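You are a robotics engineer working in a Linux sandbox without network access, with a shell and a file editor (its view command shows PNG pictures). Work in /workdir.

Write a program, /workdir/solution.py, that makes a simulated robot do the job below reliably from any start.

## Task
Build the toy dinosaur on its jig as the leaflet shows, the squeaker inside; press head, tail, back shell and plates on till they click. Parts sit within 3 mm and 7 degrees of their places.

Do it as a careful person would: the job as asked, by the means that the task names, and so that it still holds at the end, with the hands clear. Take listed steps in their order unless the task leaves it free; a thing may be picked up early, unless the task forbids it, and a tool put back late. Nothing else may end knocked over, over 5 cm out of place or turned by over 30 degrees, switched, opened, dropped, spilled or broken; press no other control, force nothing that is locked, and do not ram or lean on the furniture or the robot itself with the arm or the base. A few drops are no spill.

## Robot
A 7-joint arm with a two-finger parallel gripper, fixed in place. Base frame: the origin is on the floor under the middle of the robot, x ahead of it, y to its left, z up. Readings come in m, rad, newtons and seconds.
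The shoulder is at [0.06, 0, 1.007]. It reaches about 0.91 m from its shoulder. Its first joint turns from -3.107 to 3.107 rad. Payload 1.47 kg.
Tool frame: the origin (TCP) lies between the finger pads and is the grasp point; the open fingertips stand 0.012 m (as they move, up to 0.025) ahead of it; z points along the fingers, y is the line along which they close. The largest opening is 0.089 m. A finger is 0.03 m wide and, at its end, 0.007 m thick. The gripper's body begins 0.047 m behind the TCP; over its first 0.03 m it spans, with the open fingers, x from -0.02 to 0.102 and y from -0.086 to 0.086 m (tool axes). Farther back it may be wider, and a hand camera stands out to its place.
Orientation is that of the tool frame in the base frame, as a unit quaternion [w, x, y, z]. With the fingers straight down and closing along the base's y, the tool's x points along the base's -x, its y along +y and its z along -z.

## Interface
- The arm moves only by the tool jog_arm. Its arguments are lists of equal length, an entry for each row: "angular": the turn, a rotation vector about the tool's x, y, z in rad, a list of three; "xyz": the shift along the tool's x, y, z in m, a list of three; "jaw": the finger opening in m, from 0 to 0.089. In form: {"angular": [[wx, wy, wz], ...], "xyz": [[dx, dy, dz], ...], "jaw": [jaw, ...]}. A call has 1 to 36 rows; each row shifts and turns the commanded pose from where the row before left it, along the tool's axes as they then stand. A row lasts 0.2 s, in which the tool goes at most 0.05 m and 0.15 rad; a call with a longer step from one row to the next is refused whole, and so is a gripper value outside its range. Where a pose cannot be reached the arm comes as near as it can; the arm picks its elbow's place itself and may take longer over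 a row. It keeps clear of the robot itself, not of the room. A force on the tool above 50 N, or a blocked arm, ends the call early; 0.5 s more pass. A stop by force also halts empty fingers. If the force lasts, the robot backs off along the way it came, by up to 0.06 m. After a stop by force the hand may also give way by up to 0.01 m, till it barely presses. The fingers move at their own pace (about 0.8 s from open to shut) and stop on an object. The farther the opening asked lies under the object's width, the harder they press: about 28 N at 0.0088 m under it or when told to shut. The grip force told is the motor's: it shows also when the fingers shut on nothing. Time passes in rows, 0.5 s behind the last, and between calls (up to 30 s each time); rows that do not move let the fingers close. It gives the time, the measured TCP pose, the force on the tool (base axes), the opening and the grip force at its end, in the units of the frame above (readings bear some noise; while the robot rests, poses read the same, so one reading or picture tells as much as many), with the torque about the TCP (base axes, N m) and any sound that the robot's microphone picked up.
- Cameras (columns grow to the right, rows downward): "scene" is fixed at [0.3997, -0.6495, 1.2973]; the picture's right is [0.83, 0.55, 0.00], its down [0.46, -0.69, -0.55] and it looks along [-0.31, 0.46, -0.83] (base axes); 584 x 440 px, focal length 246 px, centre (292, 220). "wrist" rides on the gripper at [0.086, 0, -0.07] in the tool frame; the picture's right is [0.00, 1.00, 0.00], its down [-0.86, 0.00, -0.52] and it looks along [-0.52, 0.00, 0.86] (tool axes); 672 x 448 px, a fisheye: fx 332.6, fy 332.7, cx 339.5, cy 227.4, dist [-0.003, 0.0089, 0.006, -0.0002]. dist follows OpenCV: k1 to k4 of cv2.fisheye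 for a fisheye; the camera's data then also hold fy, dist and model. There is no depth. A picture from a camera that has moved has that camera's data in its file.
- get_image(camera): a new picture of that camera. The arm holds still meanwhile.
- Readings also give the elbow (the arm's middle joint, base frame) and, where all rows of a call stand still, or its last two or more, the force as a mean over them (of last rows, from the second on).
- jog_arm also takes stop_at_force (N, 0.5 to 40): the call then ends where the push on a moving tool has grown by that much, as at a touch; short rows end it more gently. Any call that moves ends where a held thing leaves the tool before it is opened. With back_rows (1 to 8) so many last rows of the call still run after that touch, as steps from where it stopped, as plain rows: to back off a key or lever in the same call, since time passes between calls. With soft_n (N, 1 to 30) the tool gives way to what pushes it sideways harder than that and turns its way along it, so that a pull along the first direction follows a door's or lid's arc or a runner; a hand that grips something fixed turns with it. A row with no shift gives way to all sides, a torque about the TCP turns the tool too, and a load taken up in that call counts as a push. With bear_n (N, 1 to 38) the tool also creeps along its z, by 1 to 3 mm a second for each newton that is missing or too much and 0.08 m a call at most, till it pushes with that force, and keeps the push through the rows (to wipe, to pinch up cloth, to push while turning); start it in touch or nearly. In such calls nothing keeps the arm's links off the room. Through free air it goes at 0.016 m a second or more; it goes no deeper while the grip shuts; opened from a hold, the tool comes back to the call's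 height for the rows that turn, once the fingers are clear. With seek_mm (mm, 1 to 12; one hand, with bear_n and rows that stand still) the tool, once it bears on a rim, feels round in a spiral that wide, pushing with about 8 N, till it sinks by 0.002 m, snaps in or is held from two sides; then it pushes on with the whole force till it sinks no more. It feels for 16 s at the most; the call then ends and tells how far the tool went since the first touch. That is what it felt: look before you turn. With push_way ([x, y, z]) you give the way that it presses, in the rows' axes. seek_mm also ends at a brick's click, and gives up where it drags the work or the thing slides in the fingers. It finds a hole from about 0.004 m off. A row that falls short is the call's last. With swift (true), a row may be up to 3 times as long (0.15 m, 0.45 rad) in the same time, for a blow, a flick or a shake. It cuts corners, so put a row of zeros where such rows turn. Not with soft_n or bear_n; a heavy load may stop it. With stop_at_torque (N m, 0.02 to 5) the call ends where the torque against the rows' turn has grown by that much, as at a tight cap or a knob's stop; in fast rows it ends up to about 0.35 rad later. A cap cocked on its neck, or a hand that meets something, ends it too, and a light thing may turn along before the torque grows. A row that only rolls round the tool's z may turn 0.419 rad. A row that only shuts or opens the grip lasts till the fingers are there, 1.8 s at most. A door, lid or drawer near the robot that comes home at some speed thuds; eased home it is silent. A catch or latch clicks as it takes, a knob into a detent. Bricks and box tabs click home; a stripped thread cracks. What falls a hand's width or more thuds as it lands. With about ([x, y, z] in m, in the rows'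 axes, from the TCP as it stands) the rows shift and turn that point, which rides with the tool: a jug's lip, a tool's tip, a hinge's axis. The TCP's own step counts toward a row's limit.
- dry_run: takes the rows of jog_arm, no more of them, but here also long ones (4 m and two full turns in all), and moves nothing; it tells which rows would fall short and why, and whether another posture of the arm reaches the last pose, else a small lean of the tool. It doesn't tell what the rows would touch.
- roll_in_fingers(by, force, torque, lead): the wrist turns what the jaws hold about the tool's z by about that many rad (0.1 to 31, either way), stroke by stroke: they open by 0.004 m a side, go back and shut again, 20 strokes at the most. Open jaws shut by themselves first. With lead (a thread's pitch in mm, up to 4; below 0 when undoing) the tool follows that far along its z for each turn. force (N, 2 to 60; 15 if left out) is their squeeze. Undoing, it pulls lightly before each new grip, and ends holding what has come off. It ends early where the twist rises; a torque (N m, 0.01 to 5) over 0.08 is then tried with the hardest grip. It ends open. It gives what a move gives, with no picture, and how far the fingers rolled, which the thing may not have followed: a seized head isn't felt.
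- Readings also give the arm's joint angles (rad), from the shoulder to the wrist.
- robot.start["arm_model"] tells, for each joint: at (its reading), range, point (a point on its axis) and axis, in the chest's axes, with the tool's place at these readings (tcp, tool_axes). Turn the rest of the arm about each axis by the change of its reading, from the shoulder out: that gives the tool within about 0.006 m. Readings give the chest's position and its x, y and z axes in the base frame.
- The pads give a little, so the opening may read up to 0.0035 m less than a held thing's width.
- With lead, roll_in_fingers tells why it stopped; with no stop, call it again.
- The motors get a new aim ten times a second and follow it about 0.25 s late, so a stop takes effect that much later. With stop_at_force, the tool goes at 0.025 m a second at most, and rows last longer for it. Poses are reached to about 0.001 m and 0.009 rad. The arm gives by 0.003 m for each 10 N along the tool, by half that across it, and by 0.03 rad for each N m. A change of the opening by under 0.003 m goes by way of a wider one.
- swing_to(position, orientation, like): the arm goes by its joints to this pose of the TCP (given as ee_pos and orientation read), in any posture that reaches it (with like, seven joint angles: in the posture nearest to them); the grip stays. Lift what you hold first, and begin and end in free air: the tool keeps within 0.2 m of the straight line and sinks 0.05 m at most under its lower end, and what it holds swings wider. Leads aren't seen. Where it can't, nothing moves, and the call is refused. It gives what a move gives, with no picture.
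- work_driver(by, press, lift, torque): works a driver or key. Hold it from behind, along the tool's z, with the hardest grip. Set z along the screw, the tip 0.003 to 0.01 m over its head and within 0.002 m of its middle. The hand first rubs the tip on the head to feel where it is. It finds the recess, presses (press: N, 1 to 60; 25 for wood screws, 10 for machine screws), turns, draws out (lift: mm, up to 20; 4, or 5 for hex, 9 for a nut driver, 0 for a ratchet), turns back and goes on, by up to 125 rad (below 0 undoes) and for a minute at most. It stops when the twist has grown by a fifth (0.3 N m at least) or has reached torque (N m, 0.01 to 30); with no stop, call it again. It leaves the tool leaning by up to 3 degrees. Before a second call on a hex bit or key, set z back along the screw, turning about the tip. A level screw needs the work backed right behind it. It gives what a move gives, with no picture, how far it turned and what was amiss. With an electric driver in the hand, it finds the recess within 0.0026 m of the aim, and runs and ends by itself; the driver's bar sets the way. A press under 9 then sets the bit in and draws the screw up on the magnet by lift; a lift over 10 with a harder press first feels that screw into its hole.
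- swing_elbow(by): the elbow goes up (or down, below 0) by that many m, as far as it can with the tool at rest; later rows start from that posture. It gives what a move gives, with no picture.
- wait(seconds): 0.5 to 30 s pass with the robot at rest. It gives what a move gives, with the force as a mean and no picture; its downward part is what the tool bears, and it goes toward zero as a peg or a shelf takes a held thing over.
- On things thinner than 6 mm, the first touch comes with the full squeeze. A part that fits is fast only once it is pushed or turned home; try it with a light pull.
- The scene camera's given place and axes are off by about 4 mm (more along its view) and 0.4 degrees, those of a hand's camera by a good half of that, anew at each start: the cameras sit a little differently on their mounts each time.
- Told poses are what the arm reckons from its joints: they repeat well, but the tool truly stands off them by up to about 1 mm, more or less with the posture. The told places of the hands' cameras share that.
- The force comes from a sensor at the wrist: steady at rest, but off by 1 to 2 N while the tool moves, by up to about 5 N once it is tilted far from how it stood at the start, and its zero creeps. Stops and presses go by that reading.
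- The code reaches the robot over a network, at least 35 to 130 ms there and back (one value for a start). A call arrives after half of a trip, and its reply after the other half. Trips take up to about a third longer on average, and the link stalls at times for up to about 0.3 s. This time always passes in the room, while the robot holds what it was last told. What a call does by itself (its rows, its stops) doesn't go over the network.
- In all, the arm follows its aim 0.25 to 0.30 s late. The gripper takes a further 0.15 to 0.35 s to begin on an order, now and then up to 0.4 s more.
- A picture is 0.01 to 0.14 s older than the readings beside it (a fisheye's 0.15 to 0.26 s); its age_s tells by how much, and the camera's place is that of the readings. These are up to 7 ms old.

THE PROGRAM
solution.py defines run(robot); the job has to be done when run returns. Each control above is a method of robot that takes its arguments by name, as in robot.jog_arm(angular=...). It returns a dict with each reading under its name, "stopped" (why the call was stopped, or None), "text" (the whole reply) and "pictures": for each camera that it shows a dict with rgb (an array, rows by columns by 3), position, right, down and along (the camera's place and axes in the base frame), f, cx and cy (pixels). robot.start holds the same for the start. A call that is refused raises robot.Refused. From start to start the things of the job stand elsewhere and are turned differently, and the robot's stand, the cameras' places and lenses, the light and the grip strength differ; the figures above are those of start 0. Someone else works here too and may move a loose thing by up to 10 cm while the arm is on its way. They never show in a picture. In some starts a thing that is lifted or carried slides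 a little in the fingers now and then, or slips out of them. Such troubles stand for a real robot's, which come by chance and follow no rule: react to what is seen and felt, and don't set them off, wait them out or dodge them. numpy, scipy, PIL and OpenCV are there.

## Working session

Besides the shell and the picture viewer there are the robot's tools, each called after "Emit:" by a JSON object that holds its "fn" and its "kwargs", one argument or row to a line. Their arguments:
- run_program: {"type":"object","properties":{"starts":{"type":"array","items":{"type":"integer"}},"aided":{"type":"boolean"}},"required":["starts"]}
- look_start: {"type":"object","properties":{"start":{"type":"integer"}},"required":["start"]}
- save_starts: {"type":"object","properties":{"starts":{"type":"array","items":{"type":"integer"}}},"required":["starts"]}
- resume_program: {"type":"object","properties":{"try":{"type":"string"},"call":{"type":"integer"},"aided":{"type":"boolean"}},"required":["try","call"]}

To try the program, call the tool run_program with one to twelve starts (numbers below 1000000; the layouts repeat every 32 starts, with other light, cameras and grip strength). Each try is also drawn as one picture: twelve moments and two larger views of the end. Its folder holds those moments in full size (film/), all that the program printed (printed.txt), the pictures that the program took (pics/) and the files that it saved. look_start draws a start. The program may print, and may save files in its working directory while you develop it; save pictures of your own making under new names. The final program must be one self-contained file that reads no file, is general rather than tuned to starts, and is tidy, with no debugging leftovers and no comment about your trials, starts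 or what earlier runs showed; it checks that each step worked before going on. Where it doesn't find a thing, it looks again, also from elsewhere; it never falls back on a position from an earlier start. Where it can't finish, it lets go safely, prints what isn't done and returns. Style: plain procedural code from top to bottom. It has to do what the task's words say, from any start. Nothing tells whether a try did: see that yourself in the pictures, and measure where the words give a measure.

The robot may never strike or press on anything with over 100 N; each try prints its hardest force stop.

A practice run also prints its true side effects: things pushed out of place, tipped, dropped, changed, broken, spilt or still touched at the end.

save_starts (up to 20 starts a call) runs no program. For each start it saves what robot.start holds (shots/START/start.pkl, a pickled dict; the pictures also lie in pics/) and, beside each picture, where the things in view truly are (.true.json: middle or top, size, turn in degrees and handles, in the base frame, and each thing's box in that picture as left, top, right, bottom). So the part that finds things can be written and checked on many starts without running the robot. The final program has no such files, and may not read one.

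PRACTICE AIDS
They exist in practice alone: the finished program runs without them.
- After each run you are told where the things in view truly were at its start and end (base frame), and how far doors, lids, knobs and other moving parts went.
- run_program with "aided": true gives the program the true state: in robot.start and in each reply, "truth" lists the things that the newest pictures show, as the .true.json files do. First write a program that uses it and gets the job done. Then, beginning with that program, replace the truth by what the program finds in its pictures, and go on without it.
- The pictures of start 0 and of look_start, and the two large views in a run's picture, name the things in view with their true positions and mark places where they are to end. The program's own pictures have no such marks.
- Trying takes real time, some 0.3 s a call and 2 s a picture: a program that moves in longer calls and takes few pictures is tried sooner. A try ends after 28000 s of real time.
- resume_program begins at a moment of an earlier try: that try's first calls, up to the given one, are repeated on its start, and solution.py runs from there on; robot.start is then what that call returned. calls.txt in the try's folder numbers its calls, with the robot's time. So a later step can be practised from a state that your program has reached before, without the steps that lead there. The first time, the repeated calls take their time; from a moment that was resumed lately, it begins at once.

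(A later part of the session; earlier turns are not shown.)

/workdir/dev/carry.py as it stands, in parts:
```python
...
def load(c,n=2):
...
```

Emit:
{"fn": "run_program", "kwargs": {
  "starts": [507,508,509,510,511,512,513,514,515,516,517,518]
}}

```text
start 507: the program ran to its end; ended at 927 s after 687 calls; force stops 0; side effects: none; picture: runs/047_start507/film.png
truly, at the start (base frame, m): figure jig middle [0.421, -0.057, 0.75], turned -81.0 degrees; cream belly shell middle [0.253, 0.229, 0.759], turned -116.0 degrees; dinosaur leg middle [0.631, -0.332, 0.754], turned 26.0 degrees; dinosaur leg middle [0.28, -0.324, 0.754], turned -64.0 degrees; dinosaur leg middle [0.557, -0.002, 0.754], turned -179.0 degrees; dinosaur leg middle [0.422, -0.565, 0.754], turned -3.0 degrees; black squeaker middle [0.286, -0.379, 0.752], turned 155.0 degrees; dinosaur head middle [0.309, -0.136, 0.755], turned 103.0 degrees; dinosaur tail middle [0.652, 0.299, 0.755], turned 129.0 degrees; teal back shell middle [0.387, 0.3, 0.765], turned -52.0 degrees; small red back plate middle [0.524, -0.092, 0.754], turned -150.0 degrees; medium red back plate middle [0.523, -0.181, 0.758], turned 59.0 degrees; large red back plate middle [0.468, -0.305, 0.769], turned -90.0 degrees; medium red back plate middle [0.568, -0.335, 0.758], turned 63.0 degrees; small red back plate middle [0.628, -0.461, 0.754], turned -131.0 degrees; white parts board middle [0.41, -0.305, 0.749], turned -90.0 degrees
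truly, at the end (base frame, m): figure jig middle [0.421, -0.057, 0.75], turned -81.0 degrees; cream belly shell middle [0.421, -0.057, 0.791], turned -81.0 degrees; dinosaur leg middle [0.445, -0.087, 0.768], turned 125.0 degrees; dinosaur leg middle [0.431, -0.021, 0.768], turned -21.0 degrees; dinosaur head middle [0.409, 0.014, 0.809], turned -81.0 degrees; dinosaur tail middle [0.433, -0.131, 0.809], turned -81.0 degrees; teal back shell middle [0.421, -0.057, 0.824], turned 99.0 degrees; small red back plate middle [0.414, -0.013, 0.847], turned 99.0 degrees; medium red back plate middle [0.417, -0.034, 0.853], turned -82.0 degrees; large red back plate middle [0.421, -0.057, 0.856], turned -82.0 degrees; medium red back plate middle [0.425, -0.08, 0.853], turned 97.0 degrees; small red back plate middle [0.428, -0.1, 0.847], turned -81.0 degrees; dinosaur leaflet middle [0.699, -0.067, 0.873], turned -89.0 degrees; white parts board middle [0.41, -0.305, 0.749], turned -90.0 degrees
The dinosaur is built.

start 508: the program ran to its end; ended at 1150 s after 743 calls; force stops 0; side effects: none; picture: runs/047_start508/film.png
truly, at the start (base frame, m): figure jig middle [0.421, 0.16, 0.75], turned -171.0 degrees; cream belly shell middle [0.14, 0.482, 0.763], turned 47.0 degrees; dinosaur leg middle [0.533, 0.079, 0.754], turned 49.0 degrees; dinosaur leg middle [0.652, 0.271, 0.754], turned 46.0 degrees; dinosaur leg middle [0.763, -0.015, 0.76], turned 48.0 degrees; dinosaur leg middle [0.704, -0.045, 0.76], turned 6.0 degrees; black squeaker middle [0.671, 0.223, 0.752], turned 103.0 degrees; dinosaur head middle [0.245, 0.334, 0.759], turned -63.0 degrees; dinosaur tail middle [0.587, 0.326, 0.755], turned -68.0 degrees; teal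 back shell middle [0.265, 0.507, 0.765], turned -70.0 degrees; small red back plate middle [0.857, 0.164, 0.754], turned 178.0 degrees; medium red back plate middle [0.725, 0.173, 0.745], turned -100.0 degrees; large red back plate middle [0.723, 0.08, 0.769], turned -45.0 degrees; medium red back plate middle [0.777, 0.026, 0.766], turned -45.0 degrees; small red back plate middle [0.899, 0.119, 0.754], turned 91.0 degrees; tray of dinosaur shells middle [0.251, 0.431, 0.747], turned -67.0 degrees
truly, at the end (base frame, m): figure jig middle [0.421, 0.16, 0.75], turned -171.0 degrees; cream belly shell middle [0.42, 0.161, 0.791], turned -171.0 degrees; dinosaur leg middle [0.451, 0.181, 0.768], turned 42.0 degrees; dinosaur leg middle [0.384, 0.174, 0.768], turned 76.0 degrees; dinosaur head middle [0.492, 0.172, 0.809], turned -171.0 degrees; dinosaur tail middle [0.346, 0.148, 0.809], turned -170.0 degrees; teal back shell middle [0.42, 0.161, 0.824], turned -171.0 degrees; small red back plate middle [0.464, 0.168, 0.847], turned 6.0 degrees; medium red back plate middle [0.398, 0.157, 0.853], turned 10.0 degrees; large red back plate middle [0.42, 0.161, 0.856], turned 9.0 degrees; medium red back plate middle [0.443, 0.165, 0.853], turned 9.0 degrees; small red back plate middle [0.377, 0.154, 0.847], turned -170.0 degrees
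The leg has slipped out of the fingers.
The leg has slipped out of the fingers.
The dinosaur is built.

start 509: the program ran to its end; ended at 1158 s after 793 calls; force stops 0; side effects: none; picture: runs/047_start509/film.png
truly, at the start (base frame, m): figure jig middle [0.525, -0.266, 0.75], turned -171.0 degrees; cream belly shell middle [0.394, 0.253, 0.763], turned -102.0 degrees; dinosaur leg middle [0.381, -0.537, 0.76], turned -21.0 degrees; dinosaur leg middle [0.351, -0.456, 0.754], turned 16.0 degrees; dinosaur leg middle [0.4, -0.448, 0.76], turned 138.0 degrees; dinosaur leg middle [0.576, -0.682, 0.754], turned 131.0 degrees; black squeaker middle [0.295, -0.241, 0.752], turned -126.0 degrees; dinosaur head middle [0.537, 0.105, 0.759], turned 67.0 degrees; dinosaur tail middle [0.308, 0.008, 0.755], turned -4.0 degrees; teal back shell middle [0.505, 0.23, 0.766], turned -175.0 degrees; small red back plate middle [0.35, -0.251, 0.754], turned 80.0 degrees; medium red back plate middle [0.571, -0.336, 0.745], turned -96.0 degrees; large red back plate middle [0.518, -0.455, 0.769], turned -90.0 degrees; small red back plate middle [0.66, -0.595, 0.754], turned 109.0 degrees; white parts board middle [0.46, -0.455, 0.749], turned -90.0 degrees
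truly, at the end (base frame, m): figure jig middle [0.525, -0.266, 0.75], turned -171.0 degrees; cream belly shell middle [0.525, -0.266, 0.791], turned -172.0 degrees; dinosaur leg middle [0.489, -0.252, 0.768], turned 24.0 degrees; dinosaur head middle [0.597, -0.256, 0.809], turned -172.0 degrees; dinosaur tail middle [0.451, -0.277, 0.809], turned -172.0 degrees; teal back shell middle [0.525, -0.266, 0.824], turned -172.0 degrees; small red back plate middle [0.482, -0.272, 0.847], turned -172.0 degrees; medium red back plate middle [0.502, -0.269, 0.853], turned 8.0 degrees; large red back plate middle [0.525, -0.266, 0.856], turned -172.0 degrees; medium red back plate middle [0.548, -0.263, 0.853], turned -172.0 degrees; small red back plate middle [0.569, -0.26, 0.847], turned 9.0 degrees; dinosaur leaflet middle [0.751, -0.202, 0.873], turned -88.0 degrees; white parts board middle [0.459, -0.455, 0.749], turned -90.0 degrees
The medium plate has slipped out of the fingers.
The large plate has slipped out of the fingers.
The small plate has slipped out of the fingers.
The dinosaur is built.

start 510: the program ran to its end; ended at 801 s after 573 calls; force stops 0; side effects: none; picture: runs/047_start510/film.png
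truly, at the start (base frame, m): figure jig middle [0.375, -0.074, 0.75], turned 86.0 degrees; cream belly shell middle [0.405, 0.193, 0.763], turned -130.0 degrees; dinosaur leg middle [0.498, -0.519, 0.754], turned 30.0 degrees; dinosaur leg middle [0.452, -0.45, 0.76], turned 175.0 degrees; dinosaur leg middle [0.556, -0.115, 0.754], turned 93.0 degrees; dinosaur leg middle [0.403, -0.21, 0.754], turned -66.0 degrees; black squeaker middle [0.332, -0.361, 0.752], turned -37.0 degrees; dinosaur head middle [0.598, -0.033, 0.755], turned 64.0 degrees; dinosaur tail middle [0.476, 0.071, 0.759], turned -160.0 degrees; teal back shell middle [0.653, 0.243, 0.761], turned 110.0 degrees; small red back plate middle [0.581, -0.201, 0.754], turned 108.0 degrees; medium red back plate middle [0.62, -0.146, 0.758], turned -99.0 degrees; large red back plate middle [0.518, -0.355, 0.769], turned -90.0 degrees; medium red back plate middle [0.436, -0.585, 0.758], turned -137.0 degrees; small red back plate middle [0.477, -0.414, 0.76], turned 104.0 degrees; tray of dinosaur shells middle [0.454, 0.195, 0.747], turned -90.0 degrees
truly, at the end (base frame, m): figure jig middle [0.375, -0.074, 0.75], turned 86.0 degrees; cream belly shell middle [0.375, -0.074, 0.791], turned 86.0 degrees; dinosaur leg middle [0.388, -0.109, 0.768], turned 66.0 degrees; dinosaur leg middle [0.359, -0.039, 0.768], turned -123.0 degrees; dinosaur leg middle [0.396, -0.042, 0.768], turned -72.0 degrees; dinosaur head middle [0.369, -0.147, 0.809], turned 86.0 degrees; dinosaur tail middle [0.38, 0.0, 0.809], turned 86.0 degrees; teal back shell middle [0.375, -0.075, 0.824], turned 86.0 degrees; small red back plate middle [0.372, -0.119, 0.847], turned -94.0 degrees; medium red back plate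 middle [0.377, -0.052, 0.853], turned 85.0 degrees; large red back plate middle [0.375, -0.075, 0.856], turned 85.0 degrees; medium red back plate middle [0.373, -0.098, 0.853], turned -92.0 degrees; small red back plate middle [0.378, -0.031, 0.847], turned 86.0 degrees; dinosaur leaflet middle [0.788, -0.131, 0.873], turned -84.0 degrees; white parts board middle [0.459, -0.355, 0.749], turned -90.0 degrees
The dinosaur is built.

start 511: the program ran to its end; ended at 812 s after 583 calls; force stops 0; side effects: none; picture: runs/047_start511/film.png
truly, at the start (base frame, m): figure jig middle [0.474, 0.3, 0.75], turned -55.0 degrees; cream belly shell middle [0.19, 0.404, 0.759], turned 134.0 degrees; dinosaur leg middle [0.539, 0.079, 0.754], turned -63.0 degrees; dinosaur leg middle [0.688, 0.344, 0.754], turned 128.0 degrees; dinosaur leg middle [0.808, 0.146, 0.754], turned -130.0 degrees; dinosaur leg middle [0.377, 0.237, 0.754], turned 135.0 degrees; black squeaker middle [0.612, 0.169, 0.758], turned -40.0 degrees; dinosaur head middle [0.258, 0.758, 0.755], turned -74.0 degrees; dinosaur tail middle [0.279, 0.283, 0.755], turned 114.0 degrees; teal back shell middle [0.455, 0.534, 0.761], turned 140.0 degrees; small red back plate middle [0.698, 0.295, 0.754], turned 89.0 degrees; medium red back plate middle [0.492, 0.418, 0.758], turned -130.0 degrees; large red back plate middle [0.688, 0.186, 0.769], turned -45.0 degrees; medium red back plate middle [0.905, 0.079, 0.758], turned 57.0 degrees; small red back plate middle [0.694, 0.114, 0.76], turned 93.0 degrees; white parts board middle [0.647, 0.145, 0.749], turned -45.0 degrees
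truly, at the end (base frame, m): figure jig middle [0.474, 0.3, 0.75], turned -55.0 degrees; dinosaur head middle [0.432, 0.359, 0.809], turned -55.0 degrees; dinosaur tail middle [0.516, 0.238, 0.809], turned -56.0 degrees; teal back shell middle [0.473, 0.3, 0.824], turned 125.0 degrees; small red back plate middle [0.498, 0.264, 0.847], turned 125.0 degrees; medium red back plate middle [0.46, 0.319, 0.853], turned 125.0 degrees; large red back plate middle [0.473, 0.3, 0.856], turned -54.0 degrees; medium red back plate middle [0.486, 0.281, 0.853], turned -56.0 degrees; small red back plate middle [0.448, 0.336, 0.847], turned -56.0 degrees
The dinosaur is built.

start 512: the program ran to its end; ended at 884 s after 614 calls; force stops 0; side effects: none; picture: runs/047_start512/film.png
truly, at the start (base frame, m): figure jig middle [0.41, -0.195, 0.75], turned -90.0 degrees; cream belly shell middle [0.378, 0.177, 0.763], turned -81.0 degrees; dinosaur leg middle [0.54, -0.151, 0.754], turned 140.0 degrees; dinosaur leg middle [0.293, -0.297, 0.754], turned -76.0 degrees; dinosaur leg middle [0.583, -0.644, 0.754], turned -153.0 degrees; dinosaur leg middle [0.254, -0.251, 0.754], turned 8.0 degrees; black squeaker middle [0.442, -0.589, 0.752], turned 140.0 degrees; dinosaur head middle [0.291, -0.127, 0.755], turned -153.0 degrees; dinosaur tail middle [0.254, 0.135, 0.755], turned 116.0 degrees; teal back shell middle [0.46, 0.187, 0.765], turned -87.0 degrees; small red back plate middle [0.493, -0.255, 0.754], turned -90.0 degrees; medium red back plate middle [0.492, -0.303, 0.758], turned -144.0 degrees; large red back plate middle [0.468, -0.455, 0.769], turned -90.0 degrees; medium red back plate middle [0.619, -0.431, 0.758], turned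 -116.0 degrees; small red back plate middle [0.565, -0.57, 0.754], turned -137.0 degrees; dinosaur leaflet middle [0.69, -0.146, 0.873], turned -93.0 degrees
truly, at the end (base frame, m): figure jig middle [0.41, -0.195, 0.75], turned -90.0 degrees; cream belly shell middle [0.41, -0.195, 0.791], turned -90.0 degrees; dinosaur leg middle [0.395, -0.161, 0.768], turned -57.0 degrees; dinosaur leg middle [0.391, -0.229, 0.768], turned 78.0 degrees; dinosaur head middle [0.41, -0.122, 0.809], turned -90.0 degrees; dinosaur tail middle [0.41, -0.27, 0.809], turned -91.0 degrees; teal back shell middle [0.41, -0.194, 0.824], turned 90.0 degrees; small red back plate middle [0.41, -0.15, 0.847], turned 90.0 degrees; medium red back plate middle [0.41, -0.171, 0.853], turned 90.0 degrees; large red back plate middle [0.41, -0.194, 0.856], turned -91.0 degrees; medium red back plate middle [0.41, -0.217, 0.853], turned -91.0 degrees; small red back plate middle [0.41, -0.238, 0.847], turned -89.0 degrees; dinosaur leaflet middle [0.69, -0.146, 0.873], turned -93.0 degrees; white parts board middle [0.41, -0.455, 0.749], turned -90.0 degrees
The dinosaur is built.

start 513: the program ran to its end; ended at 1251 s after 818 calls; force stops 0; side effects: none; picture: runs/047_start513/film.png
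truly, at the start (base frame, m): figure jig middle [0.534, 0.187, 0.75], turned -45.0 degrees; cream belly shell middle [0.263, 0.519, 0.763], turned -177.0 degrees; dinosaur leg middle [0.63, 0.322, 0.754], turned 19.0 degrees; dinosaur leg middle [0.758, 0.219, 0.754], turned 110.0 degrees; dinosaur leg middle [0.472, 0.118, 0.754], turned 139.0 degrees; dinosaur leg middle [0.785, 0.064, 0.757], turned -125.0 degrees; black squeaker middle [0.48, 0.023, 0.752], turned 19.0 degrees; dinosaur head middle [0.359, 0.44, 0.759], turned -18.0 degrees; dinosaur tail middle [0.452, 0.33, 0.759], turned -88.0 degrees; teal back shell middle [0.284, 0.234, 0.761], turned 105.0 degrees; small red back plate middle [0.658, 0.127, 0.754], turned -113.0 degrees; medium red back plate middle [0.626, 0.379, 0.758], turned -176.0 degrees; medium red back plate middle [0.761, -0.134, 0.745], turned 45.0 degrees; small red back plate middle [0.885, -0.057, 0.754], turned 46.0 degrees; white parts board middle [0.717, -0.006, 0.749], turned -44.0 degrees
truly, at the end (base frame, m): figure jig middle [0.534, 0.187, 0.75], turned -45.0 degrees; cream belly shell middle [0.534, 0.187, 0.791], turned -45.0 degrees; dinosaur head middle [0.483, 0.239, 0.809], turned -45.0 degrees; dinosaur tail middle [0.587, 0.134, 0.809], turned -45.0 degrees; teal back shell middle [0.534, 0.188, 0.824], turned 135.0 degrees; small red back plate middle [0.564, 0.156, 0.847], turned 134.0 degrees; medium red back plate middle [0.55, 0.171, 0.853], turned 134.0 degrees; large red back plate middle [0.534, 0.188, 0.856], turned -45.0 degrees; medium red back plate middle [0.517, 0.204, 0.853], turned -45.0 degrees; small red back plate middle [0.503, 0.219, 0.847], turned -46.0 degrees; tray of dinosaur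 shells middle [0.355, 0.388, 0.747], turned -46.0 degrees
The leg has slipped out of the fingers.
The squeaker has slipped out of the fingers.
The medium plate has slipped out of the fingers.
The dinosaur is built.

start 514: the program ran to its end; ended at 818 s after 577 calls; force stops 0; side effects: none; picture: runs/047_start514/film.png
truly, at the start (base frame, m): figure jig middle [0.46, -0.045, 0.75], turned -90.0 degrees; cream belly shell middle [0.437, 0.279, 0.763], turned 161.0 degrees; dinosaur leg middle [0.547, 0.022, 0.754], turned -151.0 degrees; dinosaur leg middle [0.352, -0.128, 0.754], turned -90.0 degrees; dinosaur leg middle [0.63, -0.508, 0.754], turned -161.0 degrees; dinosaur leg middle [0.557, -0.282, 0.757], turned 141.0 degrees; black squeaker middle [0.63, -0.23, 0.752], turned 173.0 degrees; dinosaur head middle [0.333, -0.017, 0.755], turned 65.0 degrees; dinosaur tail middle [0.623, 0.354, 0.755], turned -37.0 degrees; teal back shell middle [0.31, 0.127, 0.761], turned -54.0 degrees; small red back plate middle [0.429, -0.236, 0.76], turned -177.0 degrees; medium red back plate middle [0.572, -0.091, 0.758], turned 145.0 degrees; large red back plate middle [0.518, -0.305, 0.769], turned -90.0 degrees; medium red back plate middle [0.542, -0.376, 0.764], turned -54.0 degrees; small red back plate middle [0.561, -0.521, 0.754], turned -35.0 degrees; tray of dinosaur shells middle [0.46, 0.245, 0.747], turned -90.0 degrees
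truly, at the end (base frame, m): figure jig middle [0.46, -0.045, 0.75], turned -90.0 degrees; cream belly shell middle [0.46, -0.045, 0.791], turned -90.0 degrees; dinosaur leg middle [0.444, -0.011, 0.768], turned -62.0 degrees; dinosaur leg middle [0.441, -0.079, 0.768], turned 177.0 degrees; dinosaur head middle [0.46, 0.028, 0.809], turned -90.0 degrees; dinosaur tail middle [0.46, -0.12, 0.809], turned -90.0 degrees; teal back shell middle [0.46, -0.044, 0.824], turned 90.0 degrees; small red back plate middle [0.46, 0.0, 0.847], turned 90.0 degrees; medium red back plate middle [0.46, -0.067, 0.853], turned 89.0 degrees; large red back plate middle [0.46, -0.044, 0.856], turned -90.0 degrees; medium red back plate middle [0.46, -0.021, 0.853], turned -90.0 degrees; small red back plate middle [0.46, -0.088, 0.847], turned 90.0 degrees; dinosaur leaflet middle [0.774, -0.036, 0.873], turned -92.0 degrees; white parts board middle [0.46, -0.305, 0.749], turned -90.0 degrees
The dinosaur is built.

start 515: the program ran to its end; ended at 1042 s after 708 calls; force stops 0; side effects: none; picture: runs/047_start515/film.png
truly, at the start (base frame, m): figure jig middle [0.363, 0.291, 0.75], turned 133.0 degrees; cream belly shell middle [0.055, 0.568, 0.763], turned -108.0 degrees; dinosaur leg middle [0.528, 0.099, 0.76], turned -33.0 degrees; dinosaur leg middle [0.56, 0.353, 0.754], turned -42.0 degrees; dinosaur leg middle [0.387, 0.39, 0.754], turned 125.0 degrees; dinosaur leg middle [0.469, 0.341, 0.754], turned -69.0 degrees; black squeaker middle [0.746, 0.005, 0.752], turned -165.0 degrees; dinosaur head middle [0.455, 0.509, 0.755], turned 98.0 degrees; dinosaur tail middle [0.365, 0.565, 0.755], turned -94.0 degrees; teal back shell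 middle [0.272, 0.663, 0.761], turned 115.0 degrees; small red back plate middle [0.496, 0.309, 0.754], turned -148.0 degrees; medium red back plate middle [0.639, 0.374, 0.758], turned -109.0 degrees; large red back plate middle [0.617, 0.186, 0.769], turned -45.0 degrees; medium red back plate middle [0.776, 0.095, 0.758], turned 177.0 degrees; small red back plate middle [0.582, -0.043, 0.747], turned -110.0 degrees; white parts board middle [0.576, 0.145, 0.749], turned -45.0 degrees
truly, at the end (base frame, m): figure jig middle [0.363, 0.291, 0.75], turned 133.0 degrees; dinosaur head middle [0.412, 0.238, 0.809], turned 132.0 degrees; dinosaur tail middle [0.312, 0.346, 0.809], turned 133.0 degrees; teal back shell middle [0.363, 0.291, 0.824], turned 133.0 degrees; small red back plate middle [0.333, 0.323, 0.847], turned -48.0 degrees; medium red back plate middle [0.379, 0.274, 0.853], turned -47.0 degrees; large red back plate middle [0.363, 0.291, 0.856], turned 134.0 degrees; medium red back plate middle [0.347, 0.308, 0.853], turned 133.0 degrees; small red back plate middle [0.393, 0.259, 0.847], turned -46.0 degrees; white parts board middle [0.577, 0.145, 0.749], turned -45.0 degrees
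The medium plate has slipped out of the fingers.
The dinosaur is built.

start 516: the program ran to its end; ended at 858 s after 603 calls; force stops 0; side effects: none; picture: runs/047_start516/film.png
truly, at the start (base frame, m): figure jig middle [0.389, -0.254, 0.75], turned -178.0 degrees; cream belly shell middle [0.339, 0.047, 0.763], turned -100.0 degrees; dinosaur leg middle [0.573, -0.17, 0.754], turned 138.0 degrees; dinosaur leg middle [0.381, -0.347, 0.754], turned -139.0 degrees; dinosaur leg middle [0.359, -0.617, 0.754], turned 142.0 degrees; dinosaur leg middle [0.556, -0.499, 0.757], turned -52.0 degrees; black squeaker middle [0.425, -0.46, 0.758], turned -89.0 degrees; dinosaur head middle [0.476, -0.023, 0.759], turned 60.0 degrees; dinosaur tail middle [0.583, -0.034, 0.755], turned -89.0 degrees; teal back shell middle [0.484, 0.109, 0.765], turned -107.0 degrees; small red back plate middle [0.579, -0.226, 0.754], turned -67.0 degrees; medium red back plate middle [0.636, -0.414, 0.758], turned -163.0 degrees; large red back plate middle [0.518, -0.505, 0.769], turned -90.0 degrees; medium red back plate middle [0.456, -0.5, 0.764], turned 32.0 degrees; white parts board middle [0.46, -0.505, 0.749], turned -90.0 degrees
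truly, at the end (base frame, m): figure jig middle [0.389, -0.254, 0.75], turned -178.0 degrees; cream belly shell middle [0.389, -0.255, 0.791], turned -178.0 degrees; dinosaur leg middle [0.423, -0.238, 0.768], turned 174.0 degrees; dinosaur leg middle [0.355, -0.236, 0.768], turned -104.0 degrees; dinosaur head middle [0.461, -0.252, 0.809], turned -178.0 degrees; dinosaur tail middle [0.314, -0.256, 0.809], turned -179.0 degrees; teal back shell middle [0.389, -0.255, 0.824], turned -178.0 degrees; small red back plate middle [0.345, -0.256, 0.847], turned 2.0 degrees; medium red back plate middle [0.412, -0.254, 0.853], turned -179.0 degrees; large red back plate middle [0.389, -0.255, 0.856], turned -178.0 degrees; medium red back plate middle [0.366, -0.255, 0.853], turned -178.0 degrees; small red back plate middle [0.433, -0.253, 0.847], turned 1.0 degrees; white parts board middle [0.46, -0.505, 0.749], turned -90.0 degrees
The dinosaur is built.

start 517: the program ran to its end; ended at 989 s after 742 calls; force stops 0; side effects: none; picture: runs/047_start517/film.png
truly, at the start (base frame, m): figure jig middle [0.428, 0.293, 0.75], turned -45.0 degrees; cream belly shell middle [0.174, 0.387, 0.763], turned -106.0 degrees; dinosaur leg middle [0.707, 0.218, 0.754], turned 106.0 degrees; dinosaur leg middle [0.652, 0.271, 0.754], turned 137.0 degrees; dinosaur leg middle [0.491, 0.369, 0.754], turned 95.0 degrees; dinosaur leg middle [0.552, 0.331, 0.754], turned 31.0 degrees; black squeaker middle [0.67, 0.192, 0.755], turned 36.0 degrees; dinosaur head middle [0.35, 0.161, 0.755], turned 156.0 degrees; dinosaur tail middle [0.269, 0.235, 0.755], turned 99.0 degrees; teal back shell middle [0.177, 0.568, 0.765], turned -43.0 degrees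; small red back plate middle [0.524, 0.213, 0.754], turned -119.0 degrees; medium red back plate middle [0.58, 0.267, 0.758], turned 107.0 degrees; large red back plate middle [0.653, 0.15, 0.769], turned -45.0 degrees; medium red back plate middle [0.713, -0.021, 0.758], turned 138.0 degrees; small red back plate middle [0.88, 0.093, 0.754], turned -80.0 degrees; white parts board middle [0.612, 0.109, 0.749], turned -45.0 degrees
truly, at the end (base frame, m): figure jig middle [0.428, 0.293, 0.75], turned -45.0 degrees; cream belly shell middle [0.428, 0.293, 0.791], turned -45.0 degrees; dinosaur head middle [0.376, 0.344, 0.809], turned -44.0 degrees; dinosaur tail middle [0.481, 0.24, 0.809], turned -45.0 degrees; teal back shell middle [0.427, 0.293, 0.824], turned -45.0 degrees; small red back plate middle [0.459, 0.262, 0.847], turned 136.0 degrees; medium red back plate middle [0.444, 0.277, 0.853], turned -45.0 degrees; large red back plate middle [0.427, 0.293, 0.856], turned -44.0 degrees; medium red back plate middle [0.411, 0.309, 0.853], turned 135.0 degrees; small red back plate middle [0.396, 0.324, 0.847], turned 135.0 degrees
The dinosaur is built.

start 518: the program ran to its end; ended at 800 s after 568 calls; force stops 0; side effects: none; picture: runs/047_start518/film.png
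truly, at the start (base frame, m): figure jig middle [0.502, -0.045, 0.75], turned -172.0 degrees; cream belly shell middle [0.351, 0.291, 0.762], turned -110.0 degrees; dinosaur leg middle [0.334, -0.46, 0.754], turned 145.0 degrees; dinosaur leg middle [0.587, -0.4, 0.754], turned -59.0 degrees; dinosaur leg middle [0.487, -0.177, 0.754], turned 18.0 degrees; dinosaur leg middle [0.572, -0.346, 0.754], turned -27.0 degrees; black squeaker middle [0.478, -0.306, 0.758], turned -170.0 degrees; dinosaur head middle [0.32, -0.171, 0.755], turned 134.0 degrees; dinosaur tail middle [0.313, 0.135, 0.755], turned -70.0 degrees; teal back shell middle [0.614, 0.231, 0.761], turned 96.0 degrees; small red back plate middle [0.423, -0.203, 0.754], turned 104.0 degrees; medium red back plate middle [0.323, -0.28, 0.758], turned -128.0 degrees; large red back plate middle [0.518, -0.355, 0.769], turned -90.0 degrees; small red back plate middle [0.512, -0.537, 0.754], turned 25.0 degrees; tray of dinosaur shells middle [0.46, 0.195, 0.747], turned -90.0 degrees
truly, at the end (base frame, m): figure jig middle [0.502, -0.045, 0.75], turned -172.0 degrees; cream belly shell middle [0.501, -0.045, 0.791], turned -171.0 degrees; dinosaur leg middle [0.465, -0.031, 0.768], turned -162.0 degrees; dinosaur head middle [0.573, -0.034, 0.809], turned -171.0 degrees; dinosaur tail middle [0.427, -0.056, 0.809], turned -172.0 degrees; teal back shell middle [0.501, -0.045, 0.824], turned 8.0 degrees; small red back plate middle [0.458, -0.051, 0.847], turned -171.0 degrees; medium red back plate middle [0.479, -0.048, 0.853], turned 8.0 degrees; large red back plate middle [0.501, -0.045, 0.856], turned 8.0 degrees; medium red back plate middle [0.524, -0.041, 0.853], turned 7.0 degrees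; small red back plate middle [0.545, -0.038, 0.847], turned 8.0 degrees; tray of dinosaur shells middle [0.46, 0.195, 0.747], turned -90.0 degrees; dinosaur leaflet middle [0.808, -0.126, 0.873], turned -80.0 degrees
The dinosaur is built.
```

View /workdir/runs/047_start509/film.png

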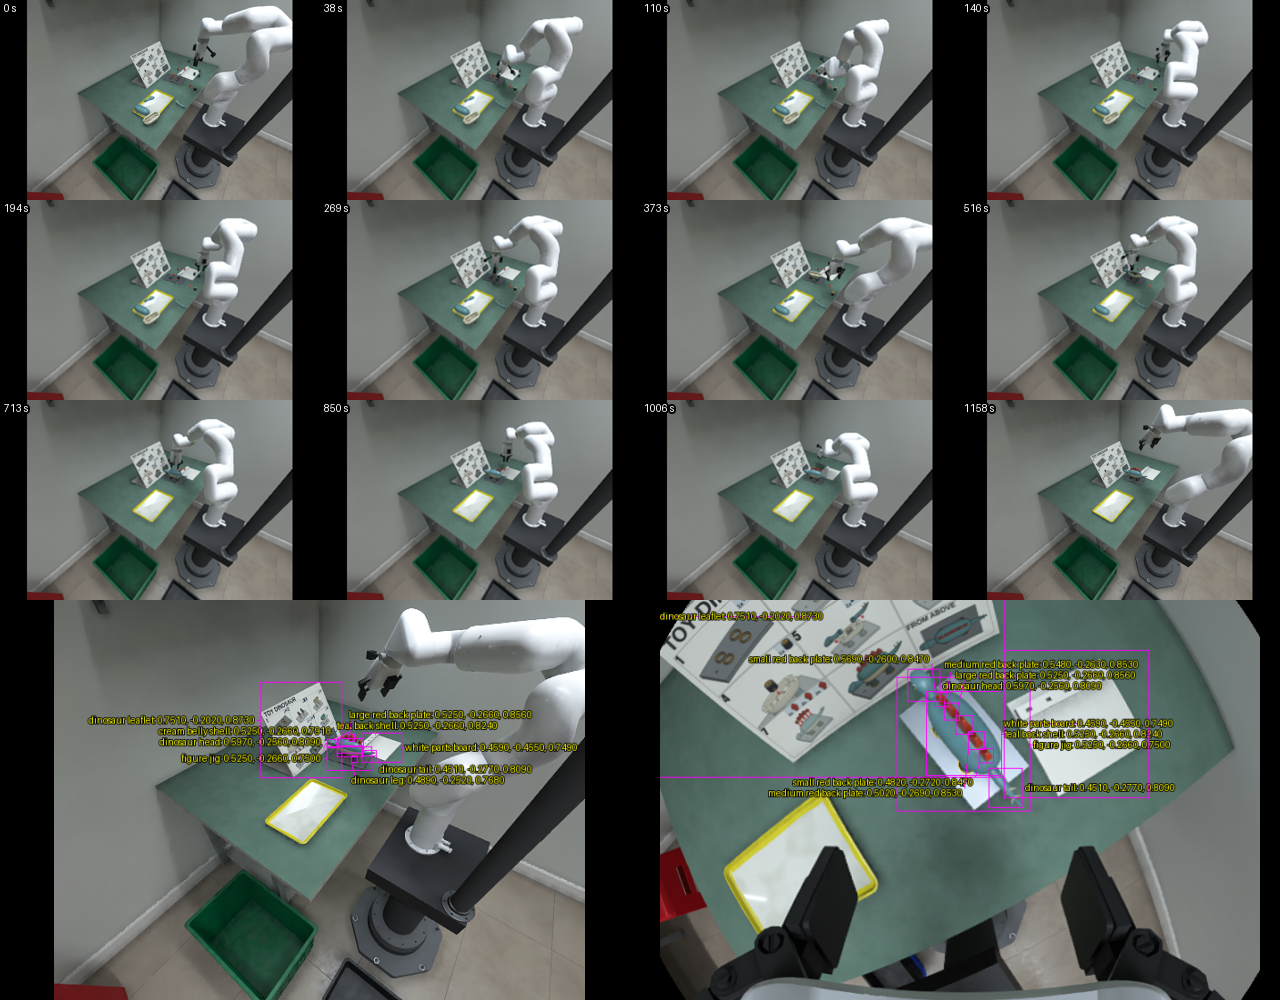

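```bash
cd /workdir && ls runs/047_start509 runs/047_start509/film && cat runs/047_start509/printed.txt && python3 -c "
import pickle
l=pickle.load(open('runs/047_start509/log.pkl','rb'))
print(type(l), len(l))
" 2>&1 | tail -3; cat dev/trace.py | head -120
```

```text
runs/047_start509:
calls.txt
film
film.png
pics
printed.txt
solution.py

runs/047_start509/film:
00_0s.png
01_38s.png
02_110s.png
03_140s.png
04_194s.png
05_269s.png
06_373s.png
07_516s.png
08_713s.png
09_850s.png
10_1006s.png
11_1158s.png
The medium plate has slipped out of the fingers.
The large plate has slipped out of the fingers.
The small plate has slipped out of the fingers.
The dinosaur is built.
    l=pickle.load(open('runs/047_start509/log.pkl','rb'))
                  ~~~~^^^^^^^^^^^^^^^^^^^^^^^^^^^^^^^^^^
FileNotFoundError: [Errno 2] No such file or directory: 'runs/047_start509/log.pkl'


# dev tracing
import pickle, time
cv2.setNumThreads(1)
np.set_printoptions(precision=1,suppress=True,linewidth=220)
KIND={'figure jig':'jig','cream belly shell':'belly','dinosaur leg':'leg','black squeaker':'squeaker','dinosaur head':'head','dinosaur tail':'tail','teal back shell':'back','small red back plate':'small plate','medium red back plate':'medium plate','large red back plate':'large plate','white parts board':'board','tray of dinosaur shells':'tray','dinosaur leaflet':'leaflet'}
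LOG={'views':[],'n':0,'t':0,'calls':-1}; TF=open('trace.txt','w')
def say(*a): print(f"{LOG['t']:.0f}s c{LOG['calls']} v{len(LOG['views'])}",*a,file=TF,flush=True)
def brief(t): return None if not t else f"{t['kind']} {middle_of(t)*1000} q{t['quality']:.2f} L{np.degrees(lean(t['T'])):.0f}{' r%.0f'%np.degrees(roll_of(t['T'])) if t['kind'] in WAISTS and lean(t['T'])>0.2 else ''} h{np.degrees(heading(t['T'])):.0f}{'' if t['sure'] else ' UNSURE'}"
def slim(): return [{k:v for k,v in t.items() if k not in('shape','views')} for t in state['things']]
def wrapf(name,after=None,before=None):
    f=globals()[name]
    def g(*a,**k):
        pre=before(*a,**k) if before else None
        r=f(*a,**k)
        if after:
            m=after(r,pre,*a,**k)
            if m is not None: say(name,m)
        return r
    globals()[name]=g
def _n(r,pre,reply):
    LOG['t']=reply.get('time_s',LOG['t']); LOG['calls']+=1; LOG['last']=dict(LOG.get('last',{}),**{k:v for k,v in reply.items() if k!='pictures'})
    if reply.get('heard'): say('HEARD',reply['heard'])
    if reply.get('stopped') and 'changed by as much' not in reply['stopped']: say('STOPPED',reply['stopped'][:150])
wrapf('note',_n)
def _v(r,pre,picture,tool,gap):
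    r['n']=len(LOG['views'])
    LOG['views'].append({'picture':dict(picture,rgb=cv2.imencode('.png',picture['rgb'])[1]),'tool':tool,'gap':gap,'joints':state['joints'],'things':slim(),'mount_fix':state['mount_fix'],'truth':LOG['last'].get('truth')})
wrapf('make_view',_v)
def tdiff(t):
    tr=[x for x in (LOG['last'].get('truth') or []) if t and np.linalg.norm(middle_of(t)-x['centre'])<0.02 and KIND[x['name']] not in FOOTPRINTS]
    x=min(tr,key=lambda x:np.linalg.norm(middle_of(t)-x['centre']),default=None)
    return '' if x is None else f" truth {KIND[x['name']] if KIND[x['name']]!=t['kind'] else ''}{(middle_of(t)-x['centre'])*1000} L{x['tilt']}"
wrapf('calibrate',lambda r,p,v:f"{r} {brief(things('jig')[0])} mount {state['mount_fix'][:3,3]*1000}")
wrapf('inspect',lambda r,p,point,colour,reach=0.07:f"{colour.split()[0]} {point*1000} r{reach} -> {brief(r)} views {len(state['last_views'])}{tdiff(r)}")
def desc(p):
    if not p: return 'NONE'
    g=p['grip']; tl=lambda T:np.degrees(np.arccos(-T[2,2].clip(-1,1)))
    return f"{'STAGE-'+p['stop'].replace(' ','')+' ' if 'stop' in p else ''}c{p['cost']:.1f}(p{p['pick']['cost']:.1f} q{p['place']['cost']:.1f}) y{g['style']} s{g['pinch'][0]*1000:.0f} d{(tip_reach(g['width'])-g['pinch'][2])*1000:.0f} t{tl(p['pick']['tool']):.0f}/{tl(p['place']['tool']):.0f} m{(p['pick']['opening']-g['width'])*500:.0f}"
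wrapf('plan_step',lambda r,p,part,goals:part['kind']+' '+desc(r))
wrapf('travel',lambda r,p,T,j:None if r else 'NOROUTE' if LOG['calls']==p else f"FAILED miss {miss(T)*1000:.1f} goal {T[:3,3]*1000} j {j} at {state['joints']}",lambda *a:LOG['calls'])
wrapf('look_at',lambda r,p,point,*a,**k:None if r else f"NO VIEW {point*1000}")
wrapf('has_stayed',lambda r,p,part:None if r and np.linalg.norm(middle_of(part)-p)<0.001 else f"{r} {(middle_of(part)-p)*1000}",lambda part:middle_of(part))
wrapf('come_down',lambda r,p,tool,o:'FAILED at %.1f'%((state['tool'][2,3]-tool[2,3])*1000) if r is None else None if r is tool and miss(tool)<0.001 else f"floor {(r[2,3]-tool[2,3])*1000:.1f} miss {(state['tool'][:3,3]-r[:3,3])*1000}")
wrapf('pick_up',lambda r,p,part,g,pick:f"{r} gap {LOG.pop('shut',-1):.1f}/{g['width']*1000:.1f}")
def _m(r,pre,part,view,s):
    d=part['in_hand']@inverse(pre); m=carry(pre,part['shape']['middle'])
    LOG['m']=f"hand q{r:.2f} {(carry(d,m)-m)*1000} {np.degrees(turn_vector(d))}"
    T=state['tool']@part['in_hand']; LOG['m']+=tdiff(dict(part,T=T))
wrapf('measure_in_hand',_m,lambda part,v,s:part['in_hand'])
wrapf('aim',lambda r,p,part,goal,b:f"{LOG.get('m')} goal {None if r is None else (r[:3,3]-goal[:3,3])*1000}")
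def _p(r,pre,d,f):
    h=state['held']; LOG['push']=LOG.get('push','')+f" {f}N:{(pre-state['tool'][2,3])*1000:.1f}{'' if r else '!'}"
wrapf('push_down',_p,lambda d,f:state['tool'][2,3])
def _s(r,pre,part,goal,seen,b): return f"{'FAILED' if r is None else 'ok'} short {short_of(part,goal if r is None else r)*1000:.1f} F{LOG['last']['force']}{LOG.pop('push','')}"
wrapf('set_in',_s,lambda *a:LOG.pop('push',''))
wrapf('hover',lambda r,p,part,g,h,a=(0,0):None if r else f"BLOCKED h{h*1000:.0f} short {short_of(part,g)*1000-8:.1f} F{LOG['last']['force']}")
wrapf('deliver',lambda r,p,*a:None if r or state['gap']<0.003 else f"FAILED gap {state['gap']*1000:.1f}")
wrapf('give_up',lambda r,p,*a:'set down' if r else f"LOST {p['kind']}",lambda part:part)
wrapf('press',lambda r,p,part:f"{part['kind']} {state['clicks']>p}{LOG.pop('push','')}",lambda *a:(LOG.pop('push',''),state['clicks'])[1])
wrapf('plan_drag',lambda r,p,part:None if not r else f"{r['stroke']*1000} tilt {np.degrees(np.arccos(-r['tool'][2,2])):.0f} c{r['cost']:.1f}")
wrapf('stroke_over',lambda r,p,part,s:f"{LOG.pop('push','')} moved {LOG.pop('slid','')}",lambda *a:LOG.pop('push',''))
wrapf('slide',lambda r,p,T,**k:LOG.update(slid=f"{np.linalg.norm(state['tool'][:3,3]-p)*1000:.0f} F{LOG['last']['force']}") if k.get('bear_n') else None,lambda *a,**k:state['tool'][:3,3])
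wrapf('set_jaw',lambda r,p,o:LOG.update(shut=state['gap']*1000) if o==0 else None)
wrapf('colour_shown',lambda r,p,*a:LOG.update(cs=r))
wrapf('sits',lambda r,p,part,place,v:None if r=='away' and not part['built'] else f"{place['kind']} {r}{'' if part['built'] else ' ADOPT'} {(inverse(goal_of(place))@part['T'])[:3,3]*1000} {np.degrees(wrap(heading(part['T'])-heading(goal_of(place)))) if place['kind'] not in ROUND else 0:.1f} cs{LOG.pop('cs',-1):.2f}")
wrapf('locate',lambda r,p,b,v,s:'FAILED '+b[0]['kind'] if r is None else None)
wrapf('overview',lambda r,p,m:'')
wrapf('after_fall',lambda r,p,k:' | '.join(brief(t)+tdiff(t) for t in loose() if over_jig(middle_of(t))) or None)
class TimeUp(Exception): pass
def _limit(*a):
    if LOG['t']>globals().get('LIMIT',1700): raise TimeUp
wrapf('look_at',None,lambda *a,**k:_limit())
_run=run
def run(robot):
    LOG['start']={k:v for k,v in robot.start.items()}
    try: _run(robot)
    except TimeUp: print('TIME LIMIT')
    finally:
        say('END cpu',time.process_time(),'MB',__import__('resource').getrusage(0).ru_maxrss//1024,[(p['kind'],p['failures']) for p in state['places'] if p['failures']])
        LOG.update(table={k:state.get(k) for k in('table','table_size','walls')}); LOG.pop('last'); pickle.dump(LOG,open('log.pkl','wb'))
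```

```bash
cd /workdir && for r in $(grep -l "pop" runs/*/trace.txt); do echo == $r; grep -n -B1 -A4 "pop" $r | cut -c1-170 | head -24; tail -1 $(dirname $r)/printed.txt; done 2>&1 | head -230
```

```text
== runs/022_start0/trace.txt
127-834s c622 v117 aim hand q0.70 [ 0.2  0.1 -0. ] [ 0.2  0.  -0.3] truth [-0.7  0.5 -1.4] L1 goal [ 0.2 -0.1  0. ]
128:837s c624 v117 HEARD pop
129-844s c630 v117 set_in ok short 1.9 F[-0.3, 0.5, 2.1] 3N:5.1 5N:0.1 3N:6.3 5N:0.0 3N:6.3 5N:0.0 3N:6.2 5N:0.1 3N:6.2 5N:0.0 3N:6.4 5N:0.9 3N:7.2 5N:5.7 8N:0.0
130-856s c639 v117 HEARD snap
131-857s c640 v117 press medium plate True 3N:11.8
132-864s c647 v119 sits medium plate home [ 0.2  0.1 -0.9] -0.4
The dinosaur is built.
== runs/022_start28/trace.txt
151-1017s c687 v139 sits small plate near [ 0.6 -0.1  2.6] 1.2
152:1028s c693 v139 HEARD pop
153-1028s c694 v139 press small plate False 3N:10.8 6N:-0.1 9N:0.0
154-1036s c701 v141 sits small plate home [-0.2 -0.4  1.5] 0.2
155-1039s c702 v141 END cpu 180.44785875 [('tail', 1), ('medium plate', 8.5)]
In place, but no click was heard: small plate
== runs/024_start125/trace.txt
157-1008s c736 v139 aim hand q0.75 [ 0.   0.3 -0.4] [-0.5  1.5  0.4] truth [-1.3 -1.   0.3] L1 goal [-1.5  0.3  0.3]
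158:1012s c739 v139 HEARD pop
159-1013s c740 v139 HEARD snap
160-1013s c740 v139 set_in ok short 3.8 F[-0.3, 1.0, 0.1] 3N:8.2 5N:1.7 8N:1.3
161-1025s c748 v139 HEARD snap
162-1026s c749 v139 press small plate True 3N:10.2
The dinosaur is built.
== runs/029_start169/trace.txt
125-828s c560 v111 aim hand q0.61 [-0.4  0.1  0.8] [-1.   0.9 -0.3] truth [ 0.3 -0.5 -0.2] L4 goal [ 0.1 -0.7  0.2]
126:831s c562 v111 HEARD pop
127-832s c563 v111 HEARD snap
128-834s c564 v111 set_in ok short 0.4 F[-1.9, -0.2, 1.2] 3N:8.2 5N:7.0 8N:0.0
129-846s c573 v111 press small plate False 3N:11.8 6N:0.0
130-854s c580 v113 sits small plate home [-0.7  0.8  0.5] 0.4 cs0.85
The dinosaur is built.
== runs/029_start191/trace.txt
117-725s c508 v103 aim hand q0.58 [-0.   0.3  0.1] [ 1.4  0.3 -0.6] truth [-0.4  0.4 -0.4] L2 goal [0.1 0.5 0.5]
118:729s c511 v103 HEARD snap, pop
119-731s c512 v103 set_in ok short -0.9 F[0.1, -0.2, -0.3] 3N:13.5 5N:2.6 8N:0.1
120-744s c521 v103 press large plate False 3N:12.7 6N:0.0
121-751s c528 v105 sits large plate home [-0.5 -0.7 -0. ] -0.0 cs0.92
122-761s c535 v107 inspect medium [491.1 420.7 754.5] r0.07 -> medium plate [491.7 418.2 758. ] q0.80 L0 h49 views 2 truth [-0.3  0.2 -0. ] L0
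The dinosaur is built.
== runs/030_start200/trace.txt
122-853s c573 v110 aim hand q0.59 [ 0.6 -0.1 -0.5] [ 0.1 -0.2 -0.3] truth [-0.8  3.1  4.7] L6 goal [ 0.2 -0.6  0.3]
123:856s c575 v110 HEARD pop
124-860s c580 v111 aim hand q0.57 [-0.9  0.   1.1] [ 1.2 -0.2  0.1] truth [-0.2  3.2  4. ] L7 goal [ 0.2 -0.9  0.5]
125-867s c587 v112 aim hand q0.63 [-0.1  0.   0.3] [ 0.3 -0.1  0.1] truth [-0.6  2.8  3.8] L6 goal [ 0.2 -0.6  0.4]
126-874s c594 v113 aim hand q0.67 [-0.2 -0.1 -0.2] [-0.4 -0.2  0. ] truth [-1.1  2.7  3.2] L6 goal [-0.1 -0.8  0.4]
127-881s c601 v114 aim hand q0.63 [ 0.8  0.  -0.4] [-0.2  0.7  0.3] truth [-0.8  3.6  3.7] L6 goal [ 0.2 -0.7  0.4]
The dinosaur is built.
== runs/030_start214/trace.txt
166-1088s c739 v136 aim hand q0.64 [-0.7 -0.  -0.4] [-0.7  0.9  0.2] truth [-0.6 -0.5  0.3] L2 goal [-0.5 -0.9  0.5]
167:1092s c742 v136 HEARD snap, pop
168-1093s c743 v136 set_in ok short 2.9 F[1.8, 1.6, 0.6] 3N:4.1 5N:8.3 8N:0.0
169-1106s c752 v136 press small plate False 3N:9.8 6N:0.0
170-1114s c759 v138 sits small plate home [0.2 0.1 1.9] 1.3 cs0.95
171-1120s c765 v140 sits back home [-0.9 -0.5  0.9] 0.1 cs0.89
All parts are in place, but not every click was heard.
== runs/032_start243/trace.txt
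188-1291s c885 v174 aim hand q0.70 [ 0.3 -0.1 -0.3] [-0.  -0.3  0.5] truth [-0.5  1.3  1.3] L1 goal [-0.3 -1.1  0.4]
189:1294s c887 v174 HEARD pop
190-1298s c892 v175 aim hand q0.71 [-0.  -0.1 -0.5] [-0.1 -0.1 -0. ] truth [-0.3  1.2  2.1] L1 goal [-0.4 -1.2  0.4]
191-1301s c894 v175 HEARD snap
192-1301s c894 v175 set_in ok short 2.7 F[-0.2, 0.3, 0.1] 3N:3.5 5N:1.8 3N:2.5 5N:0.1 3N:12.8
193-1314s c903 v175 press small plate False 3N:11.4 6N:-0.1
The dinosaur is built.
== runs/032_start254/trace.txt
139-1020s c675 v130 aim hand q0.64 [ 0.4 -0.2 -0.2] [0.7 0.  0.3] truth [-0.5 -1.  -2. ] L1 goal [ 0.2 -0.5 -0.2]
140:1023s c677 v130 HEARD pop
141-1027s c682 v131 aim hand q0.65 [ 0.1 -0.1 -0.2] [0.1 0.1 0.4] truth [-0.4 -1.2 -1.3] L1 goal [-0.   0.7  0.3]
142-1034s c689 v132 aim hand q0.67 [ 0.1  0.  -0.1] [ 0.1 -0.1  0. ] truth [-0.6 -1.5 -0.9] L1 goal [0.2 0.5 0.3]
143-1041s c696 v133 aim hand q0.63 [-0.   0.  -0.2] [-0.3  0.   0.2] truth [-0.6 -2.1 -2. ] L1 goal [0.1 0.1 0.4]
144-1048s c703 v134 aim hand q0.67 [0.  0.1 0.1] [ 0.3 -0.5 -0.1] truth [-0.6 -1.5 -1.1] L1 goal [0.1 0.  0.2]
The dinosaur is built.
== runs/034_start337/trace.txt
108-636s c481 v97 aim hand q0.78 [ 0.  -0.3  0.2] [ 0.   0.2 -0.4] truth [-0.4 -2.3 -0.2] L2 goal [ 0.5 -0.3  0.1]
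109:639s c483 v97 HEARD pop
110-640s c484 v97 HEARD snap
111-642s c485 v97 set_in ok short 0.8 F[-0.9, 0.6, 0.9] 3N:4.7 5N:0.0 3N:4.6 5N:0.0 3N:13.1 5N:1.2 8N:-0.1
112-654s c495 v97 press medium plate False 3N:11.0 6N:0.0
113-661s c502 v99 sits medium plate home [-0.1  0.2  0.7] 0.4 cs0.98
The dinosaur is built.
== runs/035_start354/trace.txt
178-1302s c796 v160 stroke_over  3N:0.4 moved 13 F[-0.2, 1.3, 4.0]
179:1311s c801 v161 HEARD pop
180-1312s c803 v162 inspect large [ 485.  -158.2  744.9] r0.07 -> large plate [ 486.  -167.1  744.9] q0.80 L90 h-59 views 2 truth [ 1.   0.9 -0.1] L90
181-1312s c803 v162 plan_step large plate STAGE-lying c27.0(p5.8 q1.4) y6 s12 d3 t30/30 m7
182-1329s c810 v163 come_down FAILED at 48.1
183-1332s c812 v163 pick_up False gap 17.5/43.0
Not done, not in place: large plate, medium plate, small plate
== runs/038_start436/trace.txt
125-765s c542 v105 set_in ok short 6.0 F[-0.3, 0.8, 1.0] 3N:9.2 5N:0.0 8N:-0.1
126:776s c550 v105 HEARD pop
127-776s c551 v105 press large plate False 3N:8.6 6N:1.2
128-784s c558 v107 sits large plate away [-0.6  0.3  0. ] -0.1 cs-1.00
129-790s c564 v109 sits large plate away [-0.6  0.3  0. ] -0.1 cs-1.00
130-796s c570 v111 inspect large [526.5 -98.8 857.3] r0.16 -> large plate [527.2 -94.2 862.3] q0.80 L29 h77 views 2
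The dinosaur is built.
== runs/039_start435/trace.txt
133-876s c626 v119 aim hand q0.65 [-0.3  0.   0.3] [ 0.2  0.3 -0.4] truth [ 1.7 -1.  -0.1] L1 goal [-0.7  2.2  2. ]
134:880s c629 v119 HEARD pop
135-881s c630 v119 HEARD snap
136-881s c630 v119 set_in ok short 5.6 F[0.4, -2.3, 1.8] 3N:6.5 5N:0.5 3N:9.0 5N:0.3 8N:0.7
137-892s c637 v119 HEARD snap
138-893s c638 v119 press medium plate True 3N:16.2
The dinosaur is built.
== runs/040_start437/trace.txt
135-921s c600 v118 aim hand q0.75 [ 0.6 -0.2 -1. ] [ 0.8 -0.5 -0.1] goal [-0.9 -0.6  0. ]
136:927s c604 v118 HEARD pop
137-929s c607 v119 aim hand q0.74 [ 0.5 -0.1 -0.5] [0.3 0.3 0.1] goal [-0.9 -0.4 -0.1]
138-933s c610 v119 HEARD snap
139-936s c614 v120 aim hand q0.77 [ 0.1 -0.1 -0.6] [ 0.3 -0.2  0.2] goal [-4.  -7.7  2.8]
140-944s c621 v121 aim hand q0.66 [ 0.4 -0.1  0.2] [-1.1  1.1 -1.3] goal [-1.3 -2.   0.9]
--
149-1000s c674 v128 deliver FAILED gap 9.9
150:1001s c675 v128 HEARD pop
151-1005s c680 v130 aim hand q0.68 [-0.4  0.5  0.3] [-0.1 -0.3  0.1] goal [0. 0. 0.]
152-1015s c686 v130 give_up set down
153-1023s c693 v132 inspect small [552.5 377.5 754.5] r0.07 -> small plate [620.2 414.3 747. ] q0.82 L76 h-151 views 2
154-1032s c699 v134 inspect small [552.5 377.5 754.5] r0.16 -> small plate [620.  414.4 745.3] q0.81 L75 h-152 views 2
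TIME LIMIT
== runs/046_start503/trace.txt
163-1155s c748 v147 aim hand q0.63 [ 0.5 -0.2 -0.6] [-0.4  0.1  0.2] truth [ 0.9 -1.2 -0. ] L1 goal [-1.  -0.5 -0.3]
164:1158s c750 v147 HEARD snap, pop
165-1161s c752 v147 set_in ok short 1.0 F[2.2, -2.5, -3.2] 3N:13.5 5N:0.2 8N:0.0
166-1176s c764 v147 press small plate False 3N:10.4 6N:0.3
167-1184s c771 v149 sits small plate home [-0.6  0.1  0.4] 1.6 cs0.95
168-1191s c777 v151 inspect medium [ 566.9 -129.1  757.9] r0.07 -> medium plate [ 567.5 -128.5  758.1] q0.80 L0 h153 views 2 truth [ 1.5 -0.5  0.1] L0
All parts are in place, but not every click was heard.
```

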